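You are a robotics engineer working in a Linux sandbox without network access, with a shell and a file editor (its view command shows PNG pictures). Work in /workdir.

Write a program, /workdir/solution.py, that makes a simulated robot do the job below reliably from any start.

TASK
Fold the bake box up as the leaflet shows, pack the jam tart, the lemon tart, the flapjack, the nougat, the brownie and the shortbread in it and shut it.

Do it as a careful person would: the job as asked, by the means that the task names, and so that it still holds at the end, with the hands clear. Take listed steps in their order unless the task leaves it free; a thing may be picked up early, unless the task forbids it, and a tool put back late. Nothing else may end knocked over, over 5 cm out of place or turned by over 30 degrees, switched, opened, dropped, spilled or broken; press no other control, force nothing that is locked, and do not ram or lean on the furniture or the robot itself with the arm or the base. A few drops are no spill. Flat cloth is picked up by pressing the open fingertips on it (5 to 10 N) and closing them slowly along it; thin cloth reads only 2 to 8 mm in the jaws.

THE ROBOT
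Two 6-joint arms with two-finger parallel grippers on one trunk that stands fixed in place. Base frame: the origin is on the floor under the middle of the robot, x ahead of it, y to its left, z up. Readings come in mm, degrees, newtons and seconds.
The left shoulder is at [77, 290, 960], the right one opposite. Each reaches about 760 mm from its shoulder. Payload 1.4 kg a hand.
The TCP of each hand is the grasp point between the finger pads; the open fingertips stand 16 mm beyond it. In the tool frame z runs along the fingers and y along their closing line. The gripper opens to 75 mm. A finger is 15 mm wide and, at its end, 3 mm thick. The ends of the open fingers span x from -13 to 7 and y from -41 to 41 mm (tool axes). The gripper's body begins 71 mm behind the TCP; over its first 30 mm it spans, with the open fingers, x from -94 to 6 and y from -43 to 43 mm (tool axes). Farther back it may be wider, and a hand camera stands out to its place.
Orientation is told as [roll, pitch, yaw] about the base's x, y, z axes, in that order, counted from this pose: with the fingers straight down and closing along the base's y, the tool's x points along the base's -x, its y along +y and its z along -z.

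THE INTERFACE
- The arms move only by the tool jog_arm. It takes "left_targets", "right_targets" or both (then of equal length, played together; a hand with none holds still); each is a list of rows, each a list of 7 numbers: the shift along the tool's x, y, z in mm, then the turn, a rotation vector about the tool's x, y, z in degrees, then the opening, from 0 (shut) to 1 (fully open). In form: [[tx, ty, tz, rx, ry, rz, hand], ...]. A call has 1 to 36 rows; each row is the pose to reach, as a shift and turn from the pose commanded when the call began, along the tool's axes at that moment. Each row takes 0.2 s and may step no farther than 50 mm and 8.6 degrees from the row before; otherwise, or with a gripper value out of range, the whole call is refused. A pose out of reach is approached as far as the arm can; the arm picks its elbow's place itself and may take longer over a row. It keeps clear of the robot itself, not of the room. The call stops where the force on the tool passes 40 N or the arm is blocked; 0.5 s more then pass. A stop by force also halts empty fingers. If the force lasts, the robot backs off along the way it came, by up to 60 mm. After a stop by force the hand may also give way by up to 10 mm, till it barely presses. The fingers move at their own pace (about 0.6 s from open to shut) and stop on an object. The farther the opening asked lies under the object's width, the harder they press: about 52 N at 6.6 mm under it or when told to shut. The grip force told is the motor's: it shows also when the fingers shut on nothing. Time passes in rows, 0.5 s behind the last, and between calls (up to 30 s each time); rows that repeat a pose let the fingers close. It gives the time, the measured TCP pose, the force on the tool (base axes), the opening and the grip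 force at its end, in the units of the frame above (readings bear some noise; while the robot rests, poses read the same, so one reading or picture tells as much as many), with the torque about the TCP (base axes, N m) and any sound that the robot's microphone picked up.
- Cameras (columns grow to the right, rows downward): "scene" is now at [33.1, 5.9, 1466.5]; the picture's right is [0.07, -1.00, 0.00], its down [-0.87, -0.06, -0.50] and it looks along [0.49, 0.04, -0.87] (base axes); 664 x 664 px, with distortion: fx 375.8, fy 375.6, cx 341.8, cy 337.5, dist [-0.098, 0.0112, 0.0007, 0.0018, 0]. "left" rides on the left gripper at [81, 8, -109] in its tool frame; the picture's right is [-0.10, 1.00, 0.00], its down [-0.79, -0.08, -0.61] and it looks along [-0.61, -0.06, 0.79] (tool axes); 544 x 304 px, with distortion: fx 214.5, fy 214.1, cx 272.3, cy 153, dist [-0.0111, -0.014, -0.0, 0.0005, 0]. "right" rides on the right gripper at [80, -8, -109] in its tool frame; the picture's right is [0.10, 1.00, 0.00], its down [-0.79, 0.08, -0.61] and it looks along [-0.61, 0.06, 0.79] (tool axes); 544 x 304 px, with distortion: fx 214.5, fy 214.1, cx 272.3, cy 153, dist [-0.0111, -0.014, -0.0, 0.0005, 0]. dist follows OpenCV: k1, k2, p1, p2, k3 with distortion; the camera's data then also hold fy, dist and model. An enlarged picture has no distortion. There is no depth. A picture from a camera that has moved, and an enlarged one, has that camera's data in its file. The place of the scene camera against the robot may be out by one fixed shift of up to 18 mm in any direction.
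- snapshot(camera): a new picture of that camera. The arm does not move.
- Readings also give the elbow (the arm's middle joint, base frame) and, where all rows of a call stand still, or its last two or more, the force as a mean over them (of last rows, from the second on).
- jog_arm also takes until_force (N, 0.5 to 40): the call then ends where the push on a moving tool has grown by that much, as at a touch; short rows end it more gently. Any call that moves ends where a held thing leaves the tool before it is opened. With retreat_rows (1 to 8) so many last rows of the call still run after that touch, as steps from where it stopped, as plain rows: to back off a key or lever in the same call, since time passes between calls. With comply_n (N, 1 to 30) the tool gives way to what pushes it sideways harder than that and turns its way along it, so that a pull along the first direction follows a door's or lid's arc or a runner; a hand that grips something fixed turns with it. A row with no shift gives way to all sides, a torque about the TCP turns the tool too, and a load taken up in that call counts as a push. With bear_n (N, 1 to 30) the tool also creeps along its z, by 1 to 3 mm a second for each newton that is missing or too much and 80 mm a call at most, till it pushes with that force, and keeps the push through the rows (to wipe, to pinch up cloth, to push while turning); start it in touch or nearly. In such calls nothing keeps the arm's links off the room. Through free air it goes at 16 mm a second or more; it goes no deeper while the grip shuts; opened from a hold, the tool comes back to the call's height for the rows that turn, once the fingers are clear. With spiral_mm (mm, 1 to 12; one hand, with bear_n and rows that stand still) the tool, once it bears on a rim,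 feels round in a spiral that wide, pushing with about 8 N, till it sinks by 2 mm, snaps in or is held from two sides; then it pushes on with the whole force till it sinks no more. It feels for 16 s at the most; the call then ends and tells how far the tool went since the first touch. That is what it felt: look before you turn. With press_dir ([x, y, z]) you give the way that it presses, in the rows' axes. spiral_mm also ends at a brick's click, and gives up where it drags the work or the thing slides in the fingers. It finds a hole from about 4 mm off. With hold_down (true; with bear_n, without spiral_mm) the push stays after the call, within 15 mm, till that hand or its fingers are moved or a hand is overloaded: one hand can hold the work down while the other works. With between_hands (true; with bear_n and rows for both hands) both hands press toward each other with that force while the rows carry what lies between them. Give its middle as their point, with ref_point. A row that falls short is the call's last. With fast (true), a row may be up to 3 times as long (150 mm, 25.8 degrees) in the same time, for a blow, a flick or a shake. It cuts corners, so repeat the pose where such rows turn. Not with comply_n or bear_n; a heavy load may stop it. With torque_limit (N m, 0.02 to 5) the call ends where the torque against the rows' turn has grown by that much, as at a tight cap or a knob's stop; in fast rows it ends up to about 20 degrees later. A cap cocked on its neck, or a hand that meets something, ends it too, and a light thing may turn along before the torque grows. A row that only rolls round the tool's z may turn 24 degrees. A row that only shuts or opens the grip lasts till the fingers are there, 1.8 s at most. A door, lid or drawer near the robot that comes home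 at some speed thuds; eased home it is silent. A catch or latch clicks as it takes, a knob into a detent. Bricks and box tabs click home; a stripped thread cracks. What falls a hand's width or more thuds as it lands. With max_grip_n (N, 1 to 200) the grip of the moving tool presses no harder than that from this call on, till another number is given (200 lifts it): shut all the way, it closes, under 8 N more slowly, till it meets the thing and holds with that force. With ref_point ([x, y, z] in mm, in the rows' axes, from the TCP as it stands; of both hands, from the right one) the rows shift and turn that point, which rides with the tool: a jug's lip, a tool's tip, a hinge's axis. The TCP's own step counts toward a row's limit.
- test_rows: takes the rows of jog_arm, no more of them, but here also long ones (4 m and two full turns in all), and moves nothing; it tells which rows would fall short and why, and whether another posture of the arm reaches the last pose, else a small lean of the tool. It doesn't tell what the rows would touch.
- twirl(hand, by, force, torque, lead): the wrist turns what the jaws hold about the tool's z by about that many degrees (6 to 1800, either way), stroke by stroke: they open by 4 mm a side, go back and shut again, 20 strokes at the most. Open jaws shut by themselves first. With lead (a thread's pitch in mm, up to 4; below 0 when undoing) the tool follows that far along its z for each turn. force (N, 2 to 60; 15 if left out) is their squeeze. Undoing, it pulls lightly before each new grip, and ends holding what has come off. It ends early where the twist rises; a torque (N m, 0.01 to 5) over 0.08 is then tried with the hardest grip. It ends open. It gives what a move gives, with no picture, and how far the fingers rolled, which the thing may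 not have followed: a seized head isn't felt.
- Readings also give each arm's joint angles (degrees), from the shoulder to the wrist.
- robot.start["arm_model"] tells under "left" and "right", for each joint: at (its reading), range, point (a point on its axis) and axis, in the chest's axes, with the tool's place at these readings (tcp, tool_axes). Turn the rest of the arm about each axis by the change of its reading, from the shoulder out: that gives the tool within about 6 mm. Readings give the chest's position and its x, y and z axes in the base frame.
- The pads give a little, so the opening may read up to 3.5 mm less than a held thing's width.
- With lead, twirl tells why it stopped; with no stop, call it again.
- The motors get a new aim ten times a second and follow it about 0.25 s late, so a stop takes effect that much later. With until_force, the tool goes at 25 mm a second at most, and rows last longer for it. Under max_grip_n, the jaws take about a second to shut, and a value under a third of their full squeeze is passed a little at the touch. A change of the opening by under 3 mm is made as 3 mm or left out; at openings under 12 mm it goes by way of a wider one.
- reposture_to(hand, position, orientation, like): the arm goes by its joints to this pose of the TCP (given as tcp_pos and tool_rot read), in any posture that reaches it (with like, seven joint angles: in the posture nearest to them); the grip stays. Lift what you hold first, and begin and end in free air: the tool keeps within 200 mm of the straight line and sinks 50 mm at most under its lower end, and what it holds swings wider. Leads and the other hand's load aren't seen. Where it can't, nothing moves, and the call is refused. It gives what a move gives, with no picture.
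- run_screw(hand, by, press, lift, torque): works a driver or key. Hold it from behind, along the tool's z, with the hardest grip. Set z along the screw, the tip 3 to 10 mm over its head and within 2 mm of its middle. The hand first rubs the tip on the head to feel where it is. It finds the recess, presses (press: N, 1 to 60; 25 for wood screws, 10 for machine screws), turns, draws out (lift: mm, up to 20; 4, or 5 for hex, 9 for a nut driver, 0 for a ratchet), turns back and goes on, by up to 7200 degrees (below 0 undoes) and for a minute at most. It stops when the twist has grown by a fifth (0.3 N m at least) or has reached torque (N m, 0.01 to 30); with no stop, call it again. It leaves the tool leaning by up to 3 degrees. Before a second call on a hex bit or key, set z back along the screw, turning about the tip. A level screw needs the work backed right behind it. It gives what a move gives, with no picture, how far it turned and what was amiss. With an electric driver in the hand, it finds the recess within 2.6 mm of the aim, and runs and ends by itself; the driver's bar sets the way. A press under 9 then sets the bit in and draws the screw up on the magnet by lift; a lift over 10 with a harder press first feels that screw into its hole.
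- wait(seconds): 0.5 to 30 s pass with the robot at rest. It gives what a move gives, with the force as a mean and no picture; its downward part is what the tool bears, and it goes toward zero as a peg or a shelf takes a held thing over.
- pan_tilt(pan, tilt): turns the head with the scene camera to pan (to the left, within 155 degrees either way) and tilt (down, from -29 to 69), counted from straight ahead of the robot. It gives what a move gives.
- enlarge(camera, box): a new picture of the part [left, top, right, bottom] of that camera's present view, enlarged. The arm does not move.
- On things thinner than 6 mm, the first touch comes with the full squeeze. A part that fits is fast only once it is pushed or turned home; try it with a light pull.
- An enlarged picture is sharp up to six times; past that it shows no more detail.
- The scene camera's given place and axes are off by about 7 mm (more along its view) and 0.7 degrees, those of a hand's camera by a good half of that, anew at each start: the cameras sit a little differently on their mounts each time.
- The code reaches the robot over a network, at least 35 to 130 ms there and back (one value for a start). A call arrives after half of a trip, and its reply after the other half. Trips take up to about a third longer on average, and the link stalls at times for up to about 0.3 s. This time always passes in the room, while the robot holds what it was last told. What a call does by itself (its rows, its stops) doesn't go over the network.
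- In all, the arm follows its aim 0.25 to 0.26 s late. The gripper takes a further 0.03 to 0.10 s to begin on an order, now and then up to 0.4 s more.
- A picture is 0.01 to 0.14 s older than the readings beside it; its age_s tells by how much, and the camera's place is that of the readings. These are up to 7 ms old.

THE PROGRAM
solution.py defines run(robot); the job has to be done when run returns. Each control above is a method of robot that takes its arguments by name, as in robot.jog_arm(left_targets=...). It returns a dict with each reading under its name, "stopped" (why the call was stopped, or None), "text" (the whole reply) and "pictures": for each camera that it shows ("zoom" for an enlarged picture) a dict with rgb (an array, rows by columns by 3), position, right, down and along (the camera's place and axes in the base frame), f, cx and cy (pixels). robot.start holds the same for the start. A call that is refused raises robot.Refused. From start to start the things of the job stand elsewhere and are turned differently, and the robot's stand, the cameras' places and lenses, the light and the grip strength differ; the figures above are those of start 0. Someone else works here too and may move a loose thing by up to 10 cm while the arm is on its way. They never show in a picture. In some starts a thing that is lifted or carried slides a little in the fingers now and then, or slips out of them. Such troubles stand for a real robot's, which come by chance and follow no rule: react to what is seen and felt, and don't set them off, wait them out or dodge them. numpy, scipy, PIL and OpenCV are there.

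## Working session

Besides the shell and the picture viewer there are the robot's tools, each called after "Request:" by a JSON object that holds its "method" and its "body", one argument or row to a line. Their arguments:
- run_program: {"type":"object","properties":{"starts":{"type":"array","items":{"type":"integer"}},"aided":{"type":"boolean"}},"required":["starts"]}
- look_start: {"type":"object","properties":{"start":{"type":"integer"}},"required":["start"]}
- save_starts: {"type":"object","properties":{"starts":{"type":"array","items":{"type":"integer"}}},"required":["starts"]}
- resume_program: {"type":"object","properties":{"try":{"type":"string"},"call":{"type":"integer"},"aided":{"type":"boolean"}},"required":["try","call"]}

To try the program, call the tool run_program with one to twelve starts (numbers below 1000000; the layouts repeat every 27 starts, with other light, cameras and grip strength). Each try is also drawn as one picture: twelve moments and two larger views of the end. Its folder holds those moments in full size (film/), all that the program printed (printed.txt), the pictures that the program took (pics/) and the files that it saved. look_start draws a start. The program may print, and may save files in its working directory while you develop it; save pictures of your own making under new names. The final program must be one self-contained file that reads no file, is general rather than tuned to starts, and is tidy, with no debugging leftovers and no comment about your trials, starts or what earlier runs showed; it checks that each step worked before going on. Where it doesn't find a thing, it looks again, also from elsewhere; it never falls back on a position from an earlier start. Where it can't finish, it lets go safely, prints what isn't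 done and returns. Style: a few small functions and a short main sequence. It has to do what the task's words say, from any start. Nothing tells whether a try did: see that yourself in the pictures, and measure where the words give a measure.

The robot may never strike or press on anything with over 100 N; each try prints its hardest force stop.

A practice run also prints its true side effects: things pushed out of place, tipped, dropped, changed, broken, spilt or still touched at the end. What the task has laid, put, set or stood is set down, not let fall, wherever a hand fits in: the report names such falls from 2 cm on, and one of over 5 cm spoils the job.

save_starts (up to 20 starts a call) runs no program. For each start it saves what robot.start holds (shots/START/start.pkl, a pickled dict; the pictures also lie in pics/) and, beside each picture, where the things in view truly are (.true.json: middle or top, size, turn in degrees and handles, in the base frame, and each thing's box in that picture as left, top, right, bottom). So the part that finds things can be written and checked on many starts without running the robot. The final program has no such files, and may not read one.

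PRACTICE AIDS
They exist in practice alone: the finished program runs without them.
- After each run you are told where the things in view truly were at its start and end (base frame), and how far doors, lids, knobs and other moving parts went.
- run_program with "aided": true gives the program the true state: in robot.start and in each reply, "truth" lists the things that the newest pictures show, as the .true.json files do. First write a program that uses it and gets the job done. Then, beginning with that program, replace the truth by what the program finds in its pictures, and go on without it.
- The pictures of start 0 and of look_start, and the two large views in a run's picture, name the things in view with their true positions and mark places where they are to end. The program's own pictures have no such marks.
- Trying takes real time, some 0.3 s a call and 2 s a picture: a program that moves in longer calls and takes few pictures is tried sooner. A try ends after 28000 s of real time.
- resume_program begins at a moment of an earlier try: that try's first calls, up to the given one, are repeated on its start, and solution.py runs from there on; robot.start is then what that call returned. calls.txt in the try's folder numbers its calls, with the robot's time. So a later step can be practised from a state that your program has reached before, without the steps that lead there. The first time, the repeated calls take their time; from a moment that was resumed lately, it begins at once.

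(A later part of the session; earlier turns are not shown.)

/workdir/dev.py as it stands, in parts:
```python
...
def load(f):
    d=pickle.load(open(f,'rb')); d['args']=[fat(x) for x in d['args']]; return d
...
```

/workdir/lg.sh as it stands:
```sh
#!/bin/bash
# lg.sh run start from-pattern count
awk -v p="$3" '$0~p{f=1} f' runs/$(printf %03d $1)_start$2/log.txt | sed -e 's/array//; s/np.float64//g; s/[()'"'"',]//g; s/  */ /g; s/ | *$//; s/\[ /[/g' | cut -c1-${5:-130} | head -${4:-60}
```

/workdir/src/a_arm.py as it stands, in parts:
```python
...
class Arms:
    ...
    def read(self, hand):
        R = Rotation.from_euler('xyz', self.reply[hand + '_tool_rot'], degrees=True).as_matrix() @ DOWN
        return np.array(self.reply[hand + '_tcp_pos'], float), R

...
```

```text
truly, at the end (base frame, mm): bake box middle [397.0, 120.0, 741.0], turned -8.0 degrees; jam tart middle [352.0, 153.0, 751.0], turned -29.0 degrees; bake box inside top [397.0, 122.0, 743.0], turned -8.0 degrees; lemon tart middle [451.0, 142.0, 751.0], turned 138.0 degrees; flapjack middle [344.0, 101.0, 752.0], turned -9.0 degrees; nougat middle [404.0, 153.0, 753.0], turned 81.0 degrees; brownie middle [450.0, 88.0, 753.0], turned -98.0 degrees; shortbread middle [395.0, 100.0, 751.0], turned -11.0 degrees; bake box left back ear middle [343.0, 202.0, 765.0], turned to 89.4 degrees (shut 90.0, open 0.0); bake box back wall middle [408.0, 197.0, 765.0], turned to 87.5 degrees (shut 90.0, open 0.0); bake box left lid wing middle [312.0, 137.0, 767.0], turned to 90.1 degrees (shut 90.0, open 0.0); bake box left side middle [306.0, 133.0, 765.0], turned to 89.7 degrees (shut 90.0, open 0.0)
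truly, parts that move: bake box inner wall turns from 90 (shut) to 0 (open) degrees: 0 at the start, -0.3 to 108.8 on the way, 98.5 at the end; bake box wall top turns from 90 (shut) to 0 (open) degrees: -0 at the start, -0 to 92.4 on the way, 80.5 at the end; bake box front wall turns from 90 (shut) to 0 (open) degrees: -0 at the start, -0.1 to 90.6 on the way, 89.5 at the end; bake box left front ear turns from 90 (shut) to 0 (open) degrees: -0 at the start, -27.9 to 155.5 on the way, 89.6 at the end; bake box right front ear turns from 90 (shut) to 0 (open) degrees: -0 at the start, -27.9 to 133.7 on the way, 89.6 at the end; bake box left side turns from 90 (shut) to 0 (open) degrees: 0 at the start, 0 to 146.6 on the way, 89.7 at the end; bake box right side turns from 90 (shut) to 0 (open) degrees: 0 at the start, 0 to 146.6 on the way, 89.8 at the end; bake box left back ear turns from 90 (shut) to 0 (open) degrees: 0 at the start, -27.9 to 152.3 on the way, 89.4 at the end

start 96: the program ran to its end; ended at 1731 s after 769 calls; force stops 0; side effects: none; picture: runs/076_start96/film.png
truly, at the start (base frame, mm): bake box middle [397.0, 143.0, 741.0], turned -72.0 degrees; jam tart middle [355.0, -163.0, 752.0], turned -58.0 degrees; bake box inside top [399.0, 144.0, 743.0], turned -72.0 degrees; lemon tart middle [389.0, -231.0, 752.0], turned -70.0 degrees; flapjack middle [421.0, -129.0, 753.0], turned -59.0 degrees; nougat middle [456.0, -196.0, 754.0], turned -66.0 degrees; brownie middle [488.0, -94.0, 754.0], turned -55.0 degrees; shortbread middle [523.0, -162.0, 752.0], turned -68.0 degrees; bake box front wall middle [302.0, 112.0, 741.0], turned to -0.0 degrees (shut 90.0, open 0.0); bake box wall top middle [276.0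, 103.0, 741.0], turned to -0.0 degrees (shut 90.0, open 0.0); bake box inner wall middle [251.0, 95.0, 741.0], turned to 0.0 degrees (shut 90.0, open 0.0); baking tray middle [439.0, -162.0, 744.0], turned -63.0 degrees; bake box left front ear middle [264.0, 220.0, 741.0], turned to -0.0 degrees (shut 90.0, open 0.0); bake box right front ear middle [336.0, 2.0, 741.0], turned to -0.0 degrees (shut 90.0, open 0.0); bake box left side middle [361.0, 252.0, 741.0], turned to 0.0 degrees (shut 90.0, open 0.0); bake box right side middle [433.0, 34.0, 741.0], turned to 0.0 degrees (shut 90.0, open 0.0)
truly, at the end (base frame, mm): bake box middle [364.0, 91.0, 741.0], turned -5.0 degrees; jam tart middle [317.0, 123.0, 751.0], turned 162.0 degrees; bake box inside top [364.0, 92.0, 743.0], turned -5.0 degrees; lemon tart middle [419.0, 116.0, 751.0], turned 105.0 degrees; flapjack middle [307.0, 69.0, 752.0], turned 175.0 degrees; nougat middle [366.0, 123.0, 753.0], turned 86.0 degrees; brownie middle [409.0, 61.0, 753.0], turned 86.0 degrees; shortbread middle [360.0, 64.0, 751.0], turned 175.0 degrees; bake box left back ear middle [305.0, 169.0, 765.0], turned to 89.5 degrees (shut 90.0, open 0.0); baking tray middle [438.0, -162.0, 744.0], turned -63.0 degrees; bake box back wall middle [371.0, 168.0, 765.0], turned to 88.8 degrees (shut 90.0, open 0.0)
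truly, parts that move: bake box front wall turns from 90 (shut) to 0 (open) degrees: -0 at the start, -0.1 to 90.7 on the way, 89.5 at the end; bake box wall top turns from 90 (shut) to 0 (open) degrees: -0 at the start, -0.1 to 98.5 on the way, 79.8 at the end; bake box inner wall turns from 90 (shut) to 0 (open) degrees: 0 at the start, 0 to 107.8 on the way, 99.2 at the end; bake box left front ear turns from 90 (shut) to 0 (open) degrees: -0 at the start, -25.3 to 125.5 on the way, 89.6 at the end; bake box right front ear turns from 90 (shut) to 0 (open) degrees: -0 at the start, -71.1 to 135.4 on the way, 89.6 at the end; bake box left side turns from 90 (shut) to 0 (open) degrees: 0 at the start, 0 to 145.2 on the way, 89.6 at the end; bake box right side turns from 90 (shut) to 0 (open) degrees: 0 at the start, 0 to 161.4 on the way, 89.8 at the end; bake box left back ear turns from 90 (shut) to 0 (open) degrees: 0 at the start, -25.3 to 152.7 on the way, 89.5 at the end

start 86: the program ran to its end; ended at 2261 s after 998 calls; force stops 0; side effects: bake brownie broken; picture: runs/076_start86/film.png
truly, at the start (base frame, mm): bake box middle [499.0, 241.0, 741.0], turned -39.0 degrees; jam tart middle [486.0, -157.0, 752.0], turned -21.0 degrees; bake box inside top [500.0, 243.0, 743.0], turned -39.0 degrees; lemon tart middle [555.0, -190.0, 752.0], turned -33.0 degrees; flapjack middle [520.0, -89.0, 753.0], turned -22.0 degrees; nougat middle [588.0, -123.0, 754.0], turned -29.0 degrees; brownie middle [553.0, -22.0, 754.0], turned -18.0 degrees; shortbread middle [621.0, -56.0, 752.0], turned -31.0 degrees; bake box left front ear middle [345.0, 234.0, 741.0], turned to -0.0 degrees (shut 90.0, open 0.0); bake box inner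 wall middle [402.0, 122.0, 741.0], turned to 0.0 degrees (shut 90.0, open 0.0); bake box wall top middle [419.0, 143.0, 741.0], turned to -0.0 degrees (shut 90.0, open 0.0); bake box front wall middle [436.0, 164.0, 741.0], turned to -0.0 degrees (shut 90.0, open 0.0); bake box left side middle [409.0, 314.0, 741.0], turned to 0.0 degrees (shut 90.0, open 0.0); bake box right front ear middle [524.0, 89.0, 741.0], turned to -0.0 degrees (shut 90.0, open 0.0); bake box right side middle [588.0, 169.0, 741.0], turned to 0.0 degrees (shut 90.0, open 0.0); bake box left back ear middle [472.0, 391.0, 741.0], turned to 0.0 degrees (shut 90.0, open 0.0)
truly, at the end (base frame, mm): bake box middle [405.0, 76.0, 741.0], turned -4.0 degrees; jam tart middle [355.0, 110.0, 751.0], turned -26.0 degrees; bake box inside top [406.0, 78.0, 743.0], turned -4.0 degrees; lemon tart middle [464.0, 103.0, 751.0], turned -33.0 degrees; flapjack middle [355.0, 55.0, 752.0], turned -6.0 degrees; nougat middle [409.0, 108.0, 753.0], turned -4.0 degrees; brownie middle [461.0, 49.0, 753.0], turned -92.0 degrees; shortbread middle [403.0, 54.0, 751.0], turned -6.0 degrees; bake box left back ear middle [345.0, 154.0, 765.0], turned to 89.4 degrees (shut 90.0, open 0.0)
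truly, parts that move: bake box left front ear turns from 90 (shut) to 0 (open) degrees: -0 at the start, -27.9 to 130.7 on the way, 89.6 at the end; bake box inner wall turns from 90 (shut) to 0 (open) degrees: 0 at the start, 0 to 114.6 on the way, 98.7 at the end; bake box wall top turns from 90 (shut) to 0 (open) degrees: -0 at the start, -0.1 to 84.1 on the way, 80.3 at the end; bake box front wall turns from 90 (shut) to 0 (open) degrees: -0 at the start, -0.1 to 90.5 on the way, 89.5 at the end; bake box left side turns from 90 (shut) to 0 (open) degrees: 0 at the start, 0 to 146.4 on the way, 89.8 at the end; bake box right front ear turns from 90 (shut) to 0 (open) degrees: -0 at the start, -74.6 to 138.1 on the way, 89.6 at the end; bake box right side turns from 90 (shut) to 0 (open) degrees: 0 at the start, 0 to 160.5 on the way, 90.7 at the end; bake box left back ear turns from 90 (shut) to 0 (open) degrees: 0 at the start, -27.9 to 151.3 on the way, 89.4 at the end

start 38: the program ran to its end; ended at 1910 s after 846 calls; force stops 0; side effects: none; picture: runs/076_start38/film.png
truly, at the start (base frame, mm): bake box middle [394.0, 178.0, 741.0], turned -37.0 degrees; jam tart middle [528.0, -101.0, 752.0], turned -163.0 degrees; bake box inside top [395.0, 179.0, 743.0], turned -37.0 degrees; lemon tart middle [454.0, -116.0, 752.0], turned -175.0 degrees; flapjack middle [543.0, -174.0, 753.0], turned -164.0 degrees; nougat middle [469.0, -190.0, 754.0], turned -171.0 degrees; brownie middle [558.0, -248.0, 754.0], turned -160.0 degrees; shortbread middle [484.0, -263.0, 752.0], turned -173.0 degrees; bake box inner wall middle [300.0, 56.0, 741.0], turned to 0.0 degrees (shut 90.0, open 0.0); bake box wall top middle [316.0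, 77.0, 741.0], turned to -0.0 degrees (shut 90.0, open 0.0); bake box front wall middle [333.0, 98.0, 741.0], turned to -0.0 degrees (shut 90.0, open 0.0); bake box left front ear middle [240.0, 167.0, 741.0], turned to -0.0 degrees (shut 90.0, open 0.0); bake box right front ear middle [423.0, 27.0, 741.0], turned to -0.0 degrees (shut 90.0, open 0.0); baking tray middle [506.0, -182.0, 744.0], turned -168.0 degrees; bake box left side middle [302.0, 248.0, 741.0], turned to 0.0 degrees (shut 90.0, open 0.0); bake box right side middle [485.0, 108.0, 741.0], turned to 0.0 degrees (shut 90.0, open 0.0)
truly, at the end (base frame, mm): bake box middle [379.0, 108.0, 741.0], turned 2.0 degrees; jam tart middle [325.0, 137.0, 751.0], turned 20.0 degrees; bake box inside top [379.0, 110.0, 743.0], turned 2.0 degrees; lemon tart middle [434.0, 139.0, 751.0], turned -175.0 degrees; flapjack middle [336.0, 82.0, 752.0], turned 3.0 degrees; nougat middle [378.0, 139.0, 753.0], turned -87.0 degrees; brownie middle [432.0, 84.0, 753.0], turned -172.0 degrees; shortbread middle [380.0, 85.0, 751.0], turned -178.0 degrees; bake box left back ear middle [311.0, 179.0, 765.0], turned to 89.4 degrees (shut 90.0, open 0.0); bake box back wall middle [376.0, 186.0, 765.0], turned to 88.0 degrees (shut 90.0, open 0.0); baking tray middle [506.0, -182.0, 744.0], turned -168.0 degrees; bake box right back ear middle [441.0, 184.0, 765.0], turned to 89.4 degrees (shut 90.0, open 0.0)
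truly, parts that move: bake box inner wall turns from 90 (shut) to 0 (open) degrees: 0 at the start, -0.2 to 107 on the way, 99.9 at the end; bake box wall top turns from 90 (shut) to 0 (open) degrees: -0 at the start, -0 to 97 on the way, 79 at the end; bake box front wall turns from 90 (shut) to 0 (open) degrees: -0 at the start, -0 to 90.6 on the way, 89.5 at the end; bake box left front ear turns from 90 (shut) to 0 (open) degrees: -0 at the start, -35.2 to 154.5 on the way, 89.6 at the end; bake box right front ear turns from 90 (shut) to 0 (open) degrees: -0 at the start, -52.9 to 130.7 on the way, 89.6 at the end; bake box left side turns from 90 (shut) to 0 (open) degrees: 0 at the start, 0 to 148.4 on the way, 89.1 at the end; bake box right side turns from 90 (shut) to 0 (open) degrees: 0 at the start, 0 to 155.8 on the way, 89.7 at the end; bake box left back ear turns from 90 (shut) to 0 (open) degrees: 0 at the start, -35.2 to 149.4 on the way, 89.4 at the end

start 104: the program ran to its end; ended at 2057 s after 907 calls; force stops 0; side effects: bake nougat broken; picture: runs/076_start104/film.png
truly, at the start (base frame, mm): bake box middle [453.0, 111.0, 741.0], turned 4.0 degrees; jam tart middle [549.0, -159.0, 752.0], turned -133.0 degrees; bake box inside top [453.0, 113.0, 743.0], turned 4.0 degrees; lemon tart middle [493.0, -211.0, 752.0], turned -145.0 degrees; flapjack middle [599.0, -215.0, 753.0], turned -134.0 degrees; nougat middle [543.0, -266.0, 754.0], turned -141.0 degrees; brownie middle [650.0, -270.0, 754.0], turned -130.0 degrees; shortbread middle [594.0, -321.0, 752.0], turned -143.0 degrees; bake box left front ear middle [346.0, 0.0, 741.0], turned to -0.0 degrees (shut 90.0, open 0.0); bake box left side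 middle [338.0, 102.0, 741.0], turned to 0.0 degrees (shut 90.0, open 0.0); bake box left back ear middle [331.0, 202.0, 741.0], turned to 0.0 degrees (shut 90.0, open 0.0); bake box front wall middle [461.0, 11.0, 741.0], turned to -0.0 degrees (shut 90.0, open 0.0); bake box wall top middle [463.0, -16.0, 741.0], turned to -0.0 degrees (shut 90.0, open 0.0); bake box inner wall middle [465.0, -42.0, 741.0], turned to 0.0 degrees (shut 90.0, open 0.0); bake box back wall middle [445.0, 211.0, 741.0], turned to -0.0 degrees (shut 90.0, open 0.0); bake box left lid wing middle [333.0, 301.0, 741.0], turned to 0.0 degrees (shut 90.0, open 0.0)
truly, at the end (base frame, mm): bake box middle [406.0, 59.0, 741.0], turned -2.0 degrees; jam tart middle [358.0, 89.0, 751.0], turned -132.0 degrees; bake box inside top [406.0, 61.0, 743.0], turned -2.0 degrees; lemon tart middle [470.0, 85.0, 751.0], turned -141.0 degrees; flapjack middle [352.0, 35.0, 752.0], turned -94.0 degrees; nougat middle [406.0, 93.0, 753.0], turned -93.0 degrees; brownie middle [466.0, 27.0, 753.0], turned -180.0 degrees; shortbread middle [412.0, 32.0, 751.0], turned 178.0 degrees; bake box left back ear middle [344.0, 135.0, 765.0], turned to 89.4 degrees (shut 90.0, open 0.0)
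truly, parts that move: bake box left front ear turns from 90 (shut) to 0 (open) degrees: -0 at the start, -34 to 149.3 on the way, 89.6 at the end; bake box left side turns from 90 (shut) to 0 (open) degrees: 0 at the start, -0.1 to 148.1 on the way, 90 at the end; bake box left back ear turns from 90 (shut) to 0 (open) degrees: 0 at the start, -34 to 148.3 on the way, 89.4 at the end; bake box front wall turns from 90 (shut) to 0 (open) degrees: -0 at the start, -0.1 to 90.5 on the way, 89.5 at the end; bake box wall top turns from 90 (shut) to 0 (open) degrees: -0 at the start, -0 to 97.3 on the way, 80.1 at the end; bake box inner wall turns from 90 (shut) to 0 (open) degrees: 0 at the start, -2.2 to 104.6 on the way, 98.9 at the end; bake box back wall turns from 90 (shut) to 0 (open) degrees: -0 at the start, -4.6 to 90.6 on the way, 87.5 at the end; bake box left lid wing turns from 90 (shut) to 0 (open) degrees: 0 at the start, 0 to 154.7 on the way, 90.6 at the end

start 107: the program ran to its end; ended at 1953 s after 894 calls; force stops 1, the hardest at 43 N; side effects: none; picture: runs/076_start107/film.png
truly, at the start (base frame, mm): bake box middle [345.0, 235.0, 741.0], turned -15.0 degrees; jam tart middle [228.0, -167.0, 752.0], turned 0.0 degrees; bake box inside top [345.0, 236.0, 743.0], turned -15.0 degrees; lemon tart middle [304.0, -173.0, 752.0], turned -12.0 degrees; flapjack middle [235.0, -93.0, 753.0], turned -1.0 degrees; nougat middle [310.0, -99.0, 754.0], turned -8.0 degrees; brownie middle [241.0, -18.0, 754.0], turned 3.0 degrees; shortbread middle [316.0, -24.0, 752.0], turned -10.0 degrees; bake box wall top middle [312.0, 112.0, 741.0], turned to -0.0 degrees (shut 90.0, open 0.0); bake box inner wall middle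 [305.0, 86.0, 741.0], turned to 0.0 degrees (shut 90.0, open 0.0); bake box front wall middle [319.0, 138.0, 741.0], turned to -0.0 degrees (shut 90.0, open 0.0); bake box right front ear middle [430.0, 106.0, 741.0], turned to -0.0 degrees (shut 90.0, open 0.0); bake box left front ear middle [207.0, 165.0, 741.0], turned to -0.0 degrees (shut 90.0, open 0.0); bake box right side middle [456.0, 205.0, 741.0], turned to 0.0 degrees (shut 90.0, open 0.0); bake box left side middle [234.0, 264.0, 741.0], turned to 0.0 degrees (shut 90.0, open 0.0); baking tray middle [272.0, -96.0, 744.0], turned -5.0 degrees
truly, at the end (base frame, mm): bake box middle [315.0, 99.0, 741.0], turned -5.0 degrees; jam tart middle [247.0, 131.0, 751.0], turned -18.0 degrees; bake box inside top [315.0, 101.0, 743.0], turned -5.0 degrees; lemon tart middle [372.0, 109.0, 751.0], turned -140.0 degrees; flapjack middle [251.0, 88.0, 752.0], turned -99.0 degrees; nougat middle [316.0, 133.0, 753.0], turned 175.0 degrees; brownie middle [362.0, 69.0, 753.0], turned -96.0 degrees; shortbread middle [308.0, 79.0, 751.0], turned 82.0 degrees; bake box lid flap middle [319.0, 151.0, 931.0], turned to -17.9 degrees (shut 90.0, open 0.0); bake box lid middle [321.0, 178.0, 846.0], turned to 58.8 degrees (shut 90.0, open 0.0); bake box left lid wing middle [230.0, 168.0, 842.0], turned to 82.5 degrees (shut 90.0, open 0.0); bake box left back ear middle [255.0, 179.0, 766.0], turned to 87.7 degrees (shut 90.0, open 0.0); bake box back wall middle [322.0, 190.0, 760.0], turned to 52.6 degrees (shut 90.0, open 0.0); bake box right lid wing middle [408.0, 154.0, 842.0], turned to 83.4 degrees (shut 90.0, open 0.0); baking tray middle [272.0, -96.0, 744.0], turned -5.0 degrees; bake box right back ear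 middle [386.0, 166.0, 766.0], turned to 92.9 degrees (shut 90.0, open 0.0)
truly, parts that move: bake box wall top turns from 90 (shut) to 0 (open) degrees: -0 at the start, -0 to 96.6 on the way, 80.2 at the end; bake box inner wall turns from 90 (shut) to 0 (open) degrees: 0 at the start, -1.7 to 106.9 on the way, 98.8 at the end; bake box front wall turns from 90 (shut) to 0 (open) degrees: -0 at the start, -0.1 to 90.5 on the way, 89.5 at the end; bake box right front ear turns from 90 (shut) to 0 (open) degrees: -0 at the start, -64.4 to 135.8 on the way, 89.9 at the end; bake box left front ear turns from 90 (shut) to 0 (open) degrees: -0 at the start, -34.5 to 147.2 on the way, 89.9 at the end; bake box right side turns from 90 (shut) to 0 (open) degrees: 0 at the start, 0 to 159.5 on the way, 88.6 at the end; bake box left side turns from 90 (shut) to 0 (open) degrees: 0 at the start, 0 to 150.3 on the way, 88.6 at the end; bake box left lid wing turns from 90 (shut) to 0 (open) degrees: 0 at the start, 0 to 152.2 on the way, 82.5 at the end
Not done from this step on: shut (the left arm was stopped: stopped in row 3 (left hand): the force on the tool passed its limit at 43 N (the readings are from after the stop); the commanded pose is now the measured one)

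start 118: the program ran to its end; ended at 1166 s after 457 calls; force stops 0; side effects: none; picture: runs/076_start118/film.png
truly, at the start (base frame, mm): bake box middle [517.0, 205.0, 741.0], turned -11.0 degrees; jam tart middle [504.0, -238.0, 752.0], turned 111.0 degrees; bake box inside top [518.0, 207.0, 743.0], turned -11.0 degrees; lemon tart middle [482.0, -165.0, 752.0], turned 99.0 degrees; flapjack middle [432.0, -259.0, 753.0], turned 110.0 degrees; nougat middle [410.0, -187.0, 754.0], turned 103.0 degrees; brownie middle [360.0, -281.0, 754.0], turned 114.0 degrees; shortbread middle [338.0, -208.0, 752.0], turned 101.0 degrees; baking tray middle [421.0, -223.0, 744.0], turned 106.0 degrees; bake box left front ear middle [385.0, 126.0, 741.0], turned to -0.0 degrees (shut 90.0, open 0.0); bake box left side middle [404.0, 227.0, 741.0], turned to 0.0 degrees (shut 90.0, open 0.0); bake box inner wall middle [489.0, 54.0, 741.0], turned to 0.0 degrees (shut 90.0, open 0.0); bake box wall top middle [494.0, 80.0, 741.0], turned to -0.0 degrees (shut 90.0, open 0.0); bake box front wall middle [499.0, 107.0, 741.0], turned to -0.0 degrees (shut 90.0, open 0.0); bake box left back ear middle [423.0, 325.0, 741.0], turned to 0.0 degrees (shut 90.0, open 0.0); bake box right front ear middle [611.0, 84.0, 741.0], turned to -0.0 degrees (shut 90.0, open 0.0)
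truly, at the end (base frame, mm): bake box middle [421.0, 185.0, 742.0], turned -50.0 degrees; jam tart middle [504.0, -238.0, 752.0], turned 111.0 degrees; bake box inside top [423.0, 186.0, 743.0], turned -50.0 degrees; lemon tart middle [482.0, -165.0, 752.0], turned 99.0 degrees; flapjack middle [432.0, -259.0, 753.0], turned 110.0 degrees; nougat middle [410.0, -187.0, 754.0], turned 103.0 degrees; brownie middle [360.0, -281.0, 754.0], turned 114.0 degrees; shortbread middle [338.0, -208.0, 752.0], turned 101.0 degrees; bake box left side middle [362.0, 256.0, 765.0], turned to 88.3 degrees (shut 90.0, open 0.0); bake box left back ear middle [436.0, 283.0, 766.0], turned to 87.8 degrees (shut 90.0, open 0.0); baking tray middle [421.0, -223.0, 744.0], turned 106.0 degrees; bake box left lid wing middle [507.0, 393.0, 742.0], turned to 0.1 degrees (shut 90.0, open 0.0); bake box left front ear middle [320.0, 183.0, 766.0], turned to 78.5 degrees (shut 90.0, open 0.0); bake box back wall middle [498.0, 249.0, 741.0], turned to -0.0 degrees (shut 90.0, open 0.0)
truly, parts that move: bake box left front ear turns from 90 (shut) to 0 (open) degrees: -0 at the start, -29.9 to 133.5 on the way, 78.5 at the end; bake box left side turns from 90 (shut) to 0 (open) degrees: 0 at the start, 0 to 149 on the way, 88.3 at the end; bake box inner wall turns from 90 (shut) to 0 (open) degrees: 0 at the start, 0 to 20 on the way, 2.4 at the end; bake box wall top turns from 90 (shut) to 0 (open) degrees: -0 at the start, -2.1 to 69.5 on the way, -2.1 at the end; bake box front wall turns from 90 (shut) to 0 (open) degrees: -0 at the start, -0.1 to 27 on the way, 6.1 at the end; bake box left back ear turns from 90 (shut) to 0 (open) degrees: 0 at the start, -30.5 to 149.8 on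 the way, 87.8 at the end; bake box right front ear turns from 90 (shut) to 0 (open) degrees: -0 at the start, -63.2 to 150.7 on the way, 80.6 at the end; bake box left lid wing turns from 90 (shut) to 0 (open) degrees: 0 at the start, 0 to 0.1 on the way, 0.1 at the end
Not done from this step on: raise front (the wall top is not in the fingers)

start 127: the program ran to its end; ended at 2002 s after 894 calls; force stops 1, the hardest at 40 N; side effects: none; picture: runs/076_start127/film.png
truly, at the start (base frame, mm): bake box middle [422.0, 251.0, 741.0], turned -122.0 degrees; jam tart middle [398.0, -165.0, 752.0], turned 29.0 degrees; bake box inside top [424.0, 250.0, 743.0], turned -122.0 degrees; lemon tart middle [468.0, -134.0, 752.0], turned 17.0 degrees; flapjack middle [368.0, -96.0, 753.0], turned 28.0 degrees; nougat middle [437.0, -66.0, 754.0], turned 21.0 degrees; brownie middle [337.0, -28.0, 754.0], turned 32.0 degrees; shortbread middle [407.0, 3.0, 752.0], turned 19.0 degrees; bake box right side middle [362.0, 154.0, 741.0], turned to 0.0 degrees (shut 90.0, open 0.0); bake box right front ear middle [275.0, 208.0, 741.0], turned to -0.0 degrees (shut 90.0, open 0.0); bake box right back ear middle [446.0, 101.0, 741.0], turned to 0.0 degrees (shut 90.0, open 0.0); baking tray middle [402.0, -81.0, 744.0], turned 24.0 degrees; bake box front wall middle [337.0, 304.0, 741.0], turned to -0.0 degrees (shut 90.0, open 0.0); bake box wall top middle [314.0, 319.0, 741.0], turned to -0.0 degrees (shut 90.0, open 0.0); bake box inner wall middle [292.0, 332.0, 741.0], turned to 0.0 degrees (shut 90.0, open 0.0); bake box back wall middle [508.0, 198.0, 741.0], turned to -0.0 degrees (shut 90.0, open 0.0)
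truly, at the end (base frame, mm): bake box middle [387.0, 169.0, 741.0], turned 8.0 degrees; jam tart middle [322.0, 196.0, 751.0], turned -145.0 degrees; bake box inside top [387.0, 171.0, 743.0], turned 8.0 degrees; lemon tart middle [439.0, 205.0, 751.0], turned -154.0 degrees; flapjack middle [335.0, 142.0, 752.0], turned 6.0 degrees; nougat middle [381.0, 200.0, 753.0], turned -174.0 degrees; brownie middle [438.0, 151.0, 753.0], turned 7.0 degrees; shortbread middle [393.0, 145.0, 751.0], turned -174.0 degrees; bake box left back ear middle [313.0, 234.0, 765.0], turned to 89.4 degrees (shut 90.0, open 0.0); bake box back wall middle [377.0, 246.0, 765.0], turned to 87.5 degrees (shut 90.0, open 0.0); bake box right back ear middle [442.0, 251.0, 765.0], turned to 89.4 degrees (shut 90.0, open 0.0); bake box lid middle [386.0, 176.0, 785.0], turned to 95.2 degrees (shut 90.0, open 0.0); bake box left lid wing middle [301.0, 163.0, 767.0], turned to 93.7 degrees (shut 90.0, open 0.0); bake box left side middle [296.0, 157.0, 765.0], turned to 89.9 degrees (shut 90.0, open 0.0)
truly, parts that move: bake box right side turns from 90 (shut) to 0 (open) degrees: 0 at the start, 0 to 146.3 on the way, 89.7 at the end; bake box right front ear turns from 90 (shut) to 0 (open) degrees: -0 at the start, -27.9 to 149.3 on the way, 89.6 at the end; bake box right back ear turns from 90 (shut) to 0 (open) degrees: 0 at the start, -27.9 to 146.3 on the way, 89.4 at the end; bake box front wall turns from 90 (shut) to 0 (open) degrees: -0 at the start, -2.4 to 90.5 on the way, 89.5 at the end; bake box wall top turns from 90 (shut) to 0 (open) degrees: -0 at the start, -0 to 92.1 on the way, 79.3 at the end; bake box inner wall turns from 90 (shut) to 0 (open) degrees: 0 at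 the start, -2.2 to 108.2 on the way, 99.7 at the end; bake box back wall turns from 90 (shut) to 0 (open) degrees: -0 at the start, -1 to 90.5 on the way, 87.5 at the end; bake box left front ear turns from 90 (shut) to 0 (open) degrees: -0 at the start, -49.5 to 151.2 on the way, 89.6 at the end

start 132: the program ran to its end; ended at 1864 s after 853 calls; force stops 1, the hardest at 40 N; side effects: none; picture: runs/076_start132/film.png
truly, at the start (base frame, mm): bake box middle [287.0, 206.0, 741.0], turned -101.0 degrees; jam tart middle [341.0, -10.0, 752.0], turned -178.0 degrees; bake box inside top [288.0, 206.0, 743.0], turned -101.0 degrees; lemon tart middle [266.0, -5.0, 752.0], turned 170.0 degrees; flapjack middle [337.0, -85.0, 753.0], turned -179.0 degrees; nougat middle [261.0, -80.0, 754.0], turned 174.0 degrees; brownie middle [332.0, -160.0, 754.0], turned -175.0 degrees; shortbread middle [256.0, -155.0, 752.0], turned 172.0 degrees; bake box right back ear middle [363.0, 75.0, 741.0], turned to 0.0 degrees (shut 90.0, open 0.0); bake box right side middle [265.0, 93.0, 741.0], turned to 0.0 degrees (shut 90.0, open 0.0); baking tray middle [299.0, -83.0, 744.0], turned 177.0 degrees; bake box back wall middle [385.0, 187.0, 741.0], turned to -0.0 degrees (shut 90.0, open 0.0); bake box right lid wing middle [461.0, 65.0, 741.0], turned to 0.0 degrees (shut 90.0, open 0.0); bake box right front ear middle [164.0, 113.0, 741.0], turned to -0.0 degrees (shut 90.0, open 0.0); bake box lid middle [478.0, 169.0, 741.0], turned to -0.0 degrees (shut 90.0, open 0.0); bake box front wall middle [188.0, 226.0, 741.0], turned to -0.0 degrees (shut 90.0, open 0.0)
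truly, at the end (base frame, mm): bake box middle [396.0, 159.0, 741.0], turned 7.0 degrees; bake box inside top [396.0, 161.0, 743.0], turned 7.0 degrees; brownie middle [451.0, 139.0, 753.0], turned -83.0 degrees; shortbread middle [400.0, 138.0, 751.0], turned -173.0 degrees; bake box left back ear middle [322.0, 224.0, 765.0], turned to 89.5 degrees (shut 90.0, open 0.0); bake box back wall middle [386.0, 236.0, 765.0], turned to 88.2 degrees (shut 90.0, open 0.0); bake box left lid wing middle [311.0, 153.0, 767.0], turned to 94.4 degrees (shut 90.0, open 0.0); bake box lid middle [396.0, 166.0, 785.0], turned to 94.5 degrees (shut 90.0, open 0.0); bake box left side middle [306.0, 148.0, 765.0], turned to 89.7 degrees (shut 90.0, open 0.0); baking tray middle [299.0, -82.0, 744.0], turned 177.0 degrees
truly, parts that move: bake box right back ear turns from 90 (shut) to 0 (open) degrees: 0 at the start, -48.8 to 143.3 on the way, 89.4 at the end; bake box right side turns from 90 (shut) to 0 (open) degrees: 0 at the start, 0 to 154.3 on the way, 89.6 at the end; bake box back wall turns from 90 (shut) to 0 (open) degrees: -0 at the start, -5.7 to 90.6 on the way, 88.2 at the end; bake box right lid wing turns from 90 (shut) to 0 (open) degrees: 0 at the start, 0 to 157.2 on the way, 92.2 at the end; bake box right front ear turns from 90 (shut) to 0 (open) degrees: -0 at the start, -48.3 to 131.8 on the way, 89.6 at the end; bake box lid turns from 90 (shut) to 0 (open) degrees: -0 at the start, -0 to 94.5 on the way, 94.5 at the end; bake box front wall turns from 90 (shut) to 0 (open) degrees: -0 at the start, -0.3 to 90.6 on the way, 89.5 at the end; bake box left front ear turns from 90 (shut) to 0 (open) degrees: -0 at the start, -37.7 to 155.8 on the way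, 89.6 at the end
```

```bash
cd /workdir; ./lg.sh 76 118 "== raise_front" 22 130; ./lg.sh 76 107 "== shut" 16 130; for d in runs/076_*; do s=${d##*start}; echo "$s: $(./lg.sh 76 $s '== raise_front' 14 150 | grep -E 'pinched|carried' | cut -d' ' -f3- | tr '\n' ' ')"; done;  for d in runs/076_*; do s=${d##*start}; echo "$s: $(./lg.sh 76 $s '== shut' 18 150 | grep -E 'swung|held|tucked|half|lowered| out' | cut -d' ' -f3- | sed 's/ | / /; s/[LR][BL][EW] [0-9]* //g' | tr '\n' ' ')"; done
```

```text
922 #370 01:19 == raise_front
922 #370 plan -0 -> 8 [60. -40. 0.] left left side -1 0
941 #374 slid | LS 90 [478 142 -9 0] g 2.6 f 19
949 #380 s29 0.93 [-1 0 0]
949 #380 plan 8 right -1 30 50 35 -25 90 0
981 #387 pinched | IW 20 WT 69 g 2.9 f 11
994 #399 carried | LS 87 IW 10 WT 52 FW 27 g 2.6 f 11
1014 #407 s30 0.94 [-1 1 0] FW=11 WT=50 !IW=-1 | IW 8 WT 39 FW 13 
1014 #407 TROUBLE the front wall does not stay folded
1026 #415 s31 0.94 [-1 1 0] FW=13 WT=41
1026 #415 01:21 == raise_front
1032 #416 plan 7 -> 15 [-60. 40. -40.] left left side 1 15
1051 #420 slid | LS 88 [421 186 -51 1] g 2.3 f 25
1061 #427 s32 0.95 [0 0 0]
1061 #427 plan 6 right -1 -10 -50 0 15 300 30
1093 #434 pinched | IW 1 WT -1 FW 0 g 0.0 f 43
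1093 #434 TROUBLE the wall top is not in the fingers
1113 #444 s33 0.97 [1 1 -1] FW=7 WT=6 | IW 6 WT 10 FW 6 
1113 #444 01:23 == raise_front
1120 #445 plan 6 right -1 -10 -50 0 15 300 30
1149 #452 pinched | IW 2 WT -2 FW 0 g 0.0 f 43
1149 #452 TROUBLE the wall top is not in the fingers
1708 #758 01:34 == shut
1708 #758 plan -248 -> 23 [-100. -220. 100.] left right side -1 -15
1723 #762 slid | g 0.0 f 39
1727 #764 STOP left hand out of reach approached as far as the arm can: row 2 row 2: joint 4 at its end | g 38.1 f 0
1736 #771 s70 0.24 [-153 -258 104]
1739 #776 s71 0.25 [-10 -203 101] !BW=30 !LF=65 !RBE=72
1744 #781 s72 0.78 [-3 0 0]
1744 #781 plan -247 -> 23 [-100. -220. 100.] left right side -1 -15
1760 #785 slid | RS 90 [313 148 -4 0] g 2.6 f 18
1771 #791 s73 0.80 [0 1 0]
1771 #791 plan 21 left 1 0 0 -1 0 -20
1796 #800 swung | LBE 90 LID 56 BW 90 
1803 #806 held | LID 66 
1808 #813 tucked | LID 62 LF 97 
1810 #815 half
1814 #821 lowered | LBE 102 LID 64 LF 88 [314 145 -4 0] 
104: pinched | LS 88 WT 86 IW 3 g 2.4 f 50 carried | FW 73 WT 20 IW -2 RFE 86 [526 60 -66 0] g 2.2 f 50 
107: pinched | WT 70 IW 19 g 2.6 f 12 carried | WT 16 IW -2 FW 77 LFE 87 RS 81 [408 200 32 0] g 2.9 f 13 
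118: pinched | IW 20 WT 69 g 2.9 f 11 carried | LS 87 IW 10 WT 52 FW 27 g 2.6 f 11 
127: pinched | WT 79 IW 11 g 3.4 f 8 carried | FW 76 WT 18 IW -2 [415 215 -115 0] g 3.4 f 9 
132: pinched | WT 76 IW 14 g 2.9 f 6 carried | RS 82 FW 73 WT 20 IW -1 [378 220 45 0] g 3.3 f 9 
38: pinched | IW 9 WT 83 g 2.5 f 39 carried | IW -0 WT 13 FW 79 RFE 87 [408 180 -47 0] g 2.4 f 38 
47: pinched | WT 75 IW 14 g 4.0 f 8 carried | LFE 86 WT 19 IW 1 FW 73 LS 81 RFE 86 RS 82 [411 240 -110 0] g 2.5 f 50 
57: pinched | WT 83 IW 8 g 2.4 f 47 carried | RFE 86 RS 80 FW 76 WT 14 IW 0 LFE 89 [390 223 -122 0] g 2.4 f 47 
59: pinched | IW 11 WT 79 g 2.2 f 59 carried | IW 1 WT 24 FW 65 RFE 82 [449 221 3 0] g 2.2 f 58 
86: pinched | IW 28 WT 62 g 2.7 f 17 carried | LFE 83 IW 5 WT 26 FW 61 LS 81 RFE 82 [454 196 0 0] g 2.7 f 17 
90: pinched | IW 3 WT 87 g 2.3 f 55 carried | IW -2 WT 11 RFE 89 FW 82 [390 172 -51 0] g 2.3 f 55 
96: pinched | WT 80 IW 12 g 2.8 f 36 carried | FW 79 WT 11 IW 2 RFE 88 LS 78 [394 170 -42 0] g 2.4 f 35 
104: swung BW 90 LID 52 [405 65 -3 0]  held LID 63  tucked LF 104 LID 58  half lowered LF 92 LID 64 [406 61 -2 0]  out IW 99 LF 88 LID 92  
107: STOP left hand out of reach approached as far as the arm can: row 2 row 2: joint 4 at its end g 38.1 f 0 swung LID 56 BW 90  held LID 66  tucked LID 62 LF 97  half lowered LID 64 LF 88 [314 145 -4 0]  out LID 93 LF -42 BW 88 [315 138 -3 0]  
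118: 
127: swung BW 90 LID 53  held LID 63  tucked LID 60 LF 102  half lowered LID 83 [387 170 8 0]  out LID 94 LF 86  
132: swung BW 90 LID 55  held LID 65  tucked LID 61 LF 100  half lowered LID 84 LF 104  out LID 92 LF 88 [396 160 7 0]  
38: swung LID 51 BW 90 [377 114 2 0]  held LID 62  tucked LID 56 LF 102  half LID 59 LF 107  lowered LID 76 LF 113 [379 109 2 0]  out LID 94 LF 86  
47: swung BW 90 LID 55 [417 191 13 0]  held LID 67  tucked LID 62 LF 111  half LF 117 [419 188 12 0]  lowered LID 78 LF 110 [423 186 11 0]  out BW 88 LID 95  
57: swung BW 90 LID 55  held LID 64  tucked LID 62 LF 104  half lowered LID 78 LF 112 [394 153 8 0]  out BW 89 LID 94 LF 86  
59: swung BW 90 LID 57  held LID 68  tucked LID 63 LF 104  half LF 107 [394 124 -8 0]  lowered LID 78 LF 112 [397 120 -8 0]  out BW 88 LID 95 LF 84  
86: swung LID 57 BW 90  held LID 67  tucked LID 62 LF 106  half lowered LID 79 LF 112 [405 76 -4 0]  out LID 94 BW 88 LF 86  
90: swung LID 60  held LID 59 [363 162 7 0]  tucked BW 81 LID 61 LF 60  half swung BW 83 LID 66  held BW 87 LID 71  tucked BW 89 LID 65 LF 102  half LF 106  
96: swung BW 90 LID 56  held LID 68  tucked LID 63 LF 102  half lowered LID 80 LF 103  out LID 92 LF 88 [364 91 -5 0]  
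```

```bash
cd /workdir && for d in runs/076_*; do s=${d##*start}; echo "$s: $(grep -E 'took|put' $d/log.txt | sed -E 's/.*took (..)[a-z ]* (-?[0-9]+) (-?[0-9]+) (-?[0-9.]+) .* g ([0-9.]+) f ([0-9]+)/| \1 \4 \5\/\6/; s/.*put.* g ([0-9.]+) f ([0-9]+)/\1\/\2/' | tr '\n' ' ')"; done; grep -H "TROUBLE" runs/076_*/log.txt | sed 's/runs.076_start//; s/.log.txt//' | cut -c1-140
```

```text
104: | ja 6.1 34.9/6 35.0/5 | le 7.1 33.9/4 33.7/4 | fl 2.5 33.5/2 30.0/11 | no 3.5 26.5/4 | no 8.4 21.6/7 21.7/7 | br 5.0 33.0/5 31.9/6 | sh 4.1 23.9/5 23.9/5 
107: | ja 6.8 35.2/4 35.2/4 | ja 6.2 35.8/3 32.6/7 | ja 4.6 37.4/2 36.2/1 | le 5.5 36.5/3 36.5/4 | fl 5.2 36.8/4 36.8/4 | no 4.8 35.2/5 35.2/5 | br 3.4 34.6/2 34.6/3 | sh 4.6 23.4/7 23.0/5 
118: 
127: | ja 5.2 35.8/3 35.6/3 | le 4.6 36.4/3 36.4/3 | fl 5.2 30.8/5 30.8/5 | no 4.8 25.2/5 25.2/5 | br 6.3 31.7/6 31.7/6 | sh 4.2 23.8/5 23.8/5 
132: | ja 5.3 35.7/4 35.7/5 | le 4.8 37.2/3 37.1/3 | fl 4.8 31.2/5 31.2/5 | no 4.9 35.1/4 35.2/4 | br 3.4 34.6/2 34.6/2 | sh 5.4 38.6/5 38.6/5 
38: | ja 3.5 37.5/3 37.5/3 | le 5.1 35.9/4 35.9/3 | fl 5.0 31.0/5 | fl 4.9 31.1/4 31.1/4 | no 3.9 26.1/4 26.0/4 | br 4.7 33.3/3 33.3/3 | sh 2.6 25.4/2 25.6/3 
47: | ja 3.6 37.4/3 37.4/2 | le 5.3 36.7/4 36.7/4 | fl 5.0 31.0/6 31.3/6 | no 4.4 25.6/7 22.7/16 | br 4.5 33.5/5 33.5/5 | sh 3.2 24.8/5 24.8/4 
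57: | ja 5.4 36.6/5 36.6/4 | le 4.4 36.6/5 36.4/5 | fl 3.0 33.0/3 33.2/3 | no 2.4 27.6/2 27.6/3 | br 4.8 33.2/5 33.4/5 | sh 2.4 25.6/2 | sh 5.2 22.8/6 23.2/5 
59: | ja 6.1 34.9/5 34.9/5 | le 4.3 36.7/3 36.7/3 | fl 5.8 30.2/5 30.2/5 | no 4.1 25.9/4 25.9/4 | br 3.4 34.6/2 34.6/2 | sh 6.6 37.4/4 37.8/5 
86: | ja 6.0 35.0/5 35.0/4 | le 7.3 33.7/6 33.8/6 | fl 5.9 30.1/6 29.9/6 | no 4.2 25.8/4 25.8/4 | br 6.7 31.3/7 28.1/12 | sh 9.3 34.7/7 34.9/7 
90: | ja 3.4 37.6/2 37.4/2 | le 4.7 36.3/3 36.3/4 | fl 4.3 31.7/3 31.7/4 | no 4.4 25.6/5 25.6/5 | br 5.0 33.0/5 33.0/4 | sh 4.5 23.5/4 23.5/4 
96: | ja 6.0 36.0/6 36.0/5 | le 2.5 38.5/2 38.5/3 | fl 2.8 33.2/2 33.2/3 | no 4.5 25.5/7 25.5/6 | br 4.8 33.2/5 33.2/4 | sh 3.5 24.5/5 24.5/5 
104:1853 #792 TROUBLE the right arm was stopped: stopped in row 8 (right hand): the held thing left the tool; the commanded pose is now the 
107:1381 #580 TROUBLE the box is not where it was |   
107:1452 #616 TROUBLE the box is not where it was |   
107:1873 #843 TROUBLE the box is not to be seen |   
107:1894 #859 TROUBLE the box is not to be seen |   
107:1940 #888 TROUBLE the left arm was stopped: stopped in row 3 (left hand): the force on the tool passed its limit at 43 N (the readings a
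118:1014 #407 TROUBLE the front wall does not stay folded |   
118:1093 #434 TROUBLE the wall top is not in the fingers |   
118:1149 #452 TROUBLE the wall top is not in the fingers |   
127:139 #64 TROUBLE the left arm was stopped: stopped in row 15 (left hand): the force on the tool passed its limit at 40 N (the readings ar
127:1742 #761 TROUBLE the nougat is not where it was |   
132:1703 #770 TROUBLE the right arm was stopped: stopped in row 3 (right hand): the force on the tool passed its limit at 40 N (the readings
38:1557 #648 TROUBLE the lemon tart is not where it was |   
38:1646 #700 TROUBLE the right arm was stopped: stopped in row 8 (right hand): the held thing left the tool; the commanded pose is now the m
57:1627 #737 TROUBLE the right arm was stopped: stopped in row 7 (right hand): the held thing left the tool; the commanded pose is now the m
86:1315 #545 TROUBLE the tabs do not click home | LFE 85 IW 68 FW 52 LS 87  
90:1597 #693 TROUBLE the flapjack is not where it was |   
90:1816 #822 TROUBLE the left arm was stopped: stopped in row 1 (left hand): the force on the tool passed its limit at 42 N (the readings ar
96:1397 #592 TROUBLE the lemon tart is not where it was |   
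```

```bash
cd /workdir/my && cat > gj.py <<'E'
import pickle,glob,sys,re,numpy as np
def trace(f):
    f=open(f,'rb')
    while True:
        try: yield pickle.load(f)
        except EOFError: return
for d in sorted(glob.glob('../runs/%03d_*'%int(sys.argv[1]))):
    T={n:(name,r,f) for n,name,r,a,b,f in trace(d+'/trace.bin')}
    for m in re.finditer(r'#(\d+) +took (\w+(?: tart)?) \S+ \S+ (\S+) .* g (\S+)',open(d+'/log.txt').read()):
        n=int(m[1]); size=float(m[3])+float(m[4]); h=min(('left','right'),key=lambda h:T[n][1][h+'_finger_gap'])
        row=[]
        for k in range(n-3,n+9):
            r=T[k][1]
            if h+'_finger_gap' not in r or T[k][0]=='enlarge': continue
            c=size-r[h+'_finger_gap']
            if k>n and c<0: break
            row.append((c,'%.1f/%.0f@%.0f%s'%(c,r[h+'_finger_force'],r[h+'_tcp_pos'][2]-T[n][1][h+'_tcp_pos'][2],'(%.1fs)'%(r['time_s']-T[k-1][1]['time_s']) if k==n-1 else '')))
        cs=[c for c,_ in row[3:]]
        if len(sys.argv)>2 or np.ptp(cs)>1 or max(cs)>7.2: print(d.split('start')[1],m[2][:2],' '.join(s for _,s in row))
E
python3 gj.py 76; python3 gj.py 76 all | sed -n '20,30p'
```

```text
104 le 0.0/0@1 0.0/0@0 6.6/6@-0(1.0s) 7.1/4@0 7.1/4@59 7.1/3@53 7.1/4@21 7.3/4@3
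104 fl -1.1/0@2 -1.1/0@0 2.5/2@0(1.1s) 2.5/2@0 2.5/2@56 2.5/2@52 2.5/2@21 6.0/11@-1
104 no 0.0/0@1 0.0/1@0 3.5/4@0(1.3s) 3.5/4@0 30.0/11@62 30.0/11@61 14.0/0@61 14.0/0@61
104 no 0.7/1@1 0.7/1@0 6.9/20@-0(1.3s) 8.4/7@0 8.3/7@56 8.3/7@50 8.3/7@23 8.3/7@2
104 br -2.0/0@-1 -2.0/0@1 5.0/5@-0(1.0s) 5.0/5@0 6.1/6@55 6.1/6@56 6.1/6@19 6.1/6@6
107 ja -0.9/0@-3 -0.9/0@-1 6.2/4@2(1.0s) 6.2/3@0 6.2/3@50 6.2/3@47 9.4/6@51 9.4/6@52 9.4/6@52 9.4/6@23 9.4/7@0
107 ja -1.8/0@4 -1.8/0@-0 4.6/2@0(1.2s) 4.6/2@0 4.6/2@60 4.6/1@58 4.6/3@55 4.6/1@18 5.8/1@-5
38 fl -2.0/0@-0 -2.0/0@-0 5.0/4@0(1.0s) 5.0/5@0 20.1/0@62 36.0/30@60 20.1/0@59 20.1/0@59
47 no -2.0/0@1 -2.0/0@-0 4.4/7@0(1.0s) 4.4/7@0 4.4/6@52 4.4/6@48 4.4/6@16 7.3/16@-5
57 sh -0.2/0@0 -0.2/0@0 2.4/2@0(1.0s) 2.4/2@0 28.0/37@58 28.0/37@58 12.0/0@59 12.0/0@59
86 le -0.1/0@-1 -0.1/0@-0 7.7/2@0(1.6s) 7.3/6@0 7.3/6@58 7.3/5@51 7.3/6@25 7.2/6@5
86 br -2.1/0@2 -2.1/0@0 6.7/7@0(1.6s) 6.7/7@0 6.7/6@56 6.7/6@50 6.7/6@25 9.9/12@3 0.3/0@58
86 sh 0.0/0@4 0.0/0@-0 9.1/12@1(2.0s) 9.3/7@0 9.3/7@56 9.3/7@53 9.3/7@27 9.1/7@6 0.1/0@63
127 br -0.9/0@-1 -0.9/0@-1 6.3/6@-0(1.6s) 6.3/6@0 6.3/6@51 6.3/6@45 6.3/6@18 6.3/6@-5
127 sh -0.1/0@1 -0.1/1@1 4.2/5@0(1.5s) 4.2/5@0 4.2/5@56 4.2/5@50 4.2/5@20 4.2/5@0
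132 ja 0.7/0@-0 0.7/0@-0 5.3/5@-0(1.3s) 5.3/4@0 5.3/4@55 5.3/5@48 5.3/4@19 5.3/5@-3
132 le 0.2/0@-1 0.2/0@-1 4.8/3@0(1.5s) 4.8/3@0 4.9/3@52 4.9/3@48 4.9/3@16 4.9/3@-4
132 fl -2.0/0@-1 -2.0/0@-0 4.6/6@0(1.0s) 4.8/5@0 4.8/6@55 4.8/5@52 4.8/5@22 4.8/5@-1
132 no -0.1/1@-2 0.0/0@0 4.9/4@0(1.5s) 4.9/4@0 4.9/5@52 4.9/4@48 4.9/4@17 4.8/4@-6
132 br -0.1/0@-1 -0.1/0@0 3.4/3@-0(1.0s) 3.4/2@0 3.4/2@50 3.4/3@47 3.4/3@14 3.4/2@-6
132 sh -1.4/0@0 -1.4/0@0 5.0/6@0(1.0s) 5.4/5@0 5.4/4@60 5.4/4@52 5.4/4@22 5.4/5@3
38 ja -0.1/1@0 -0.1/0@0 3.5/2@0(1.3s) 3.5/3@0 3.5/3@63 3.5/3@64 3.5/2@57 3.5/3@20 3.5/3@2
38 le -2.0/0@1 -2.0/0@-1 4.7/5@0(1.0s) 5.1/4@0 5.1/4@60 5.1/4@56 5.1/4@25 5.1/3@1
38 fl -2.0/0@-0 -2.0/0@-0 5.0/4@0(1.0s) 5.0/5@0 20.1/0@62 36.0/30@60 20.1/0@59 20.1/0@59
```

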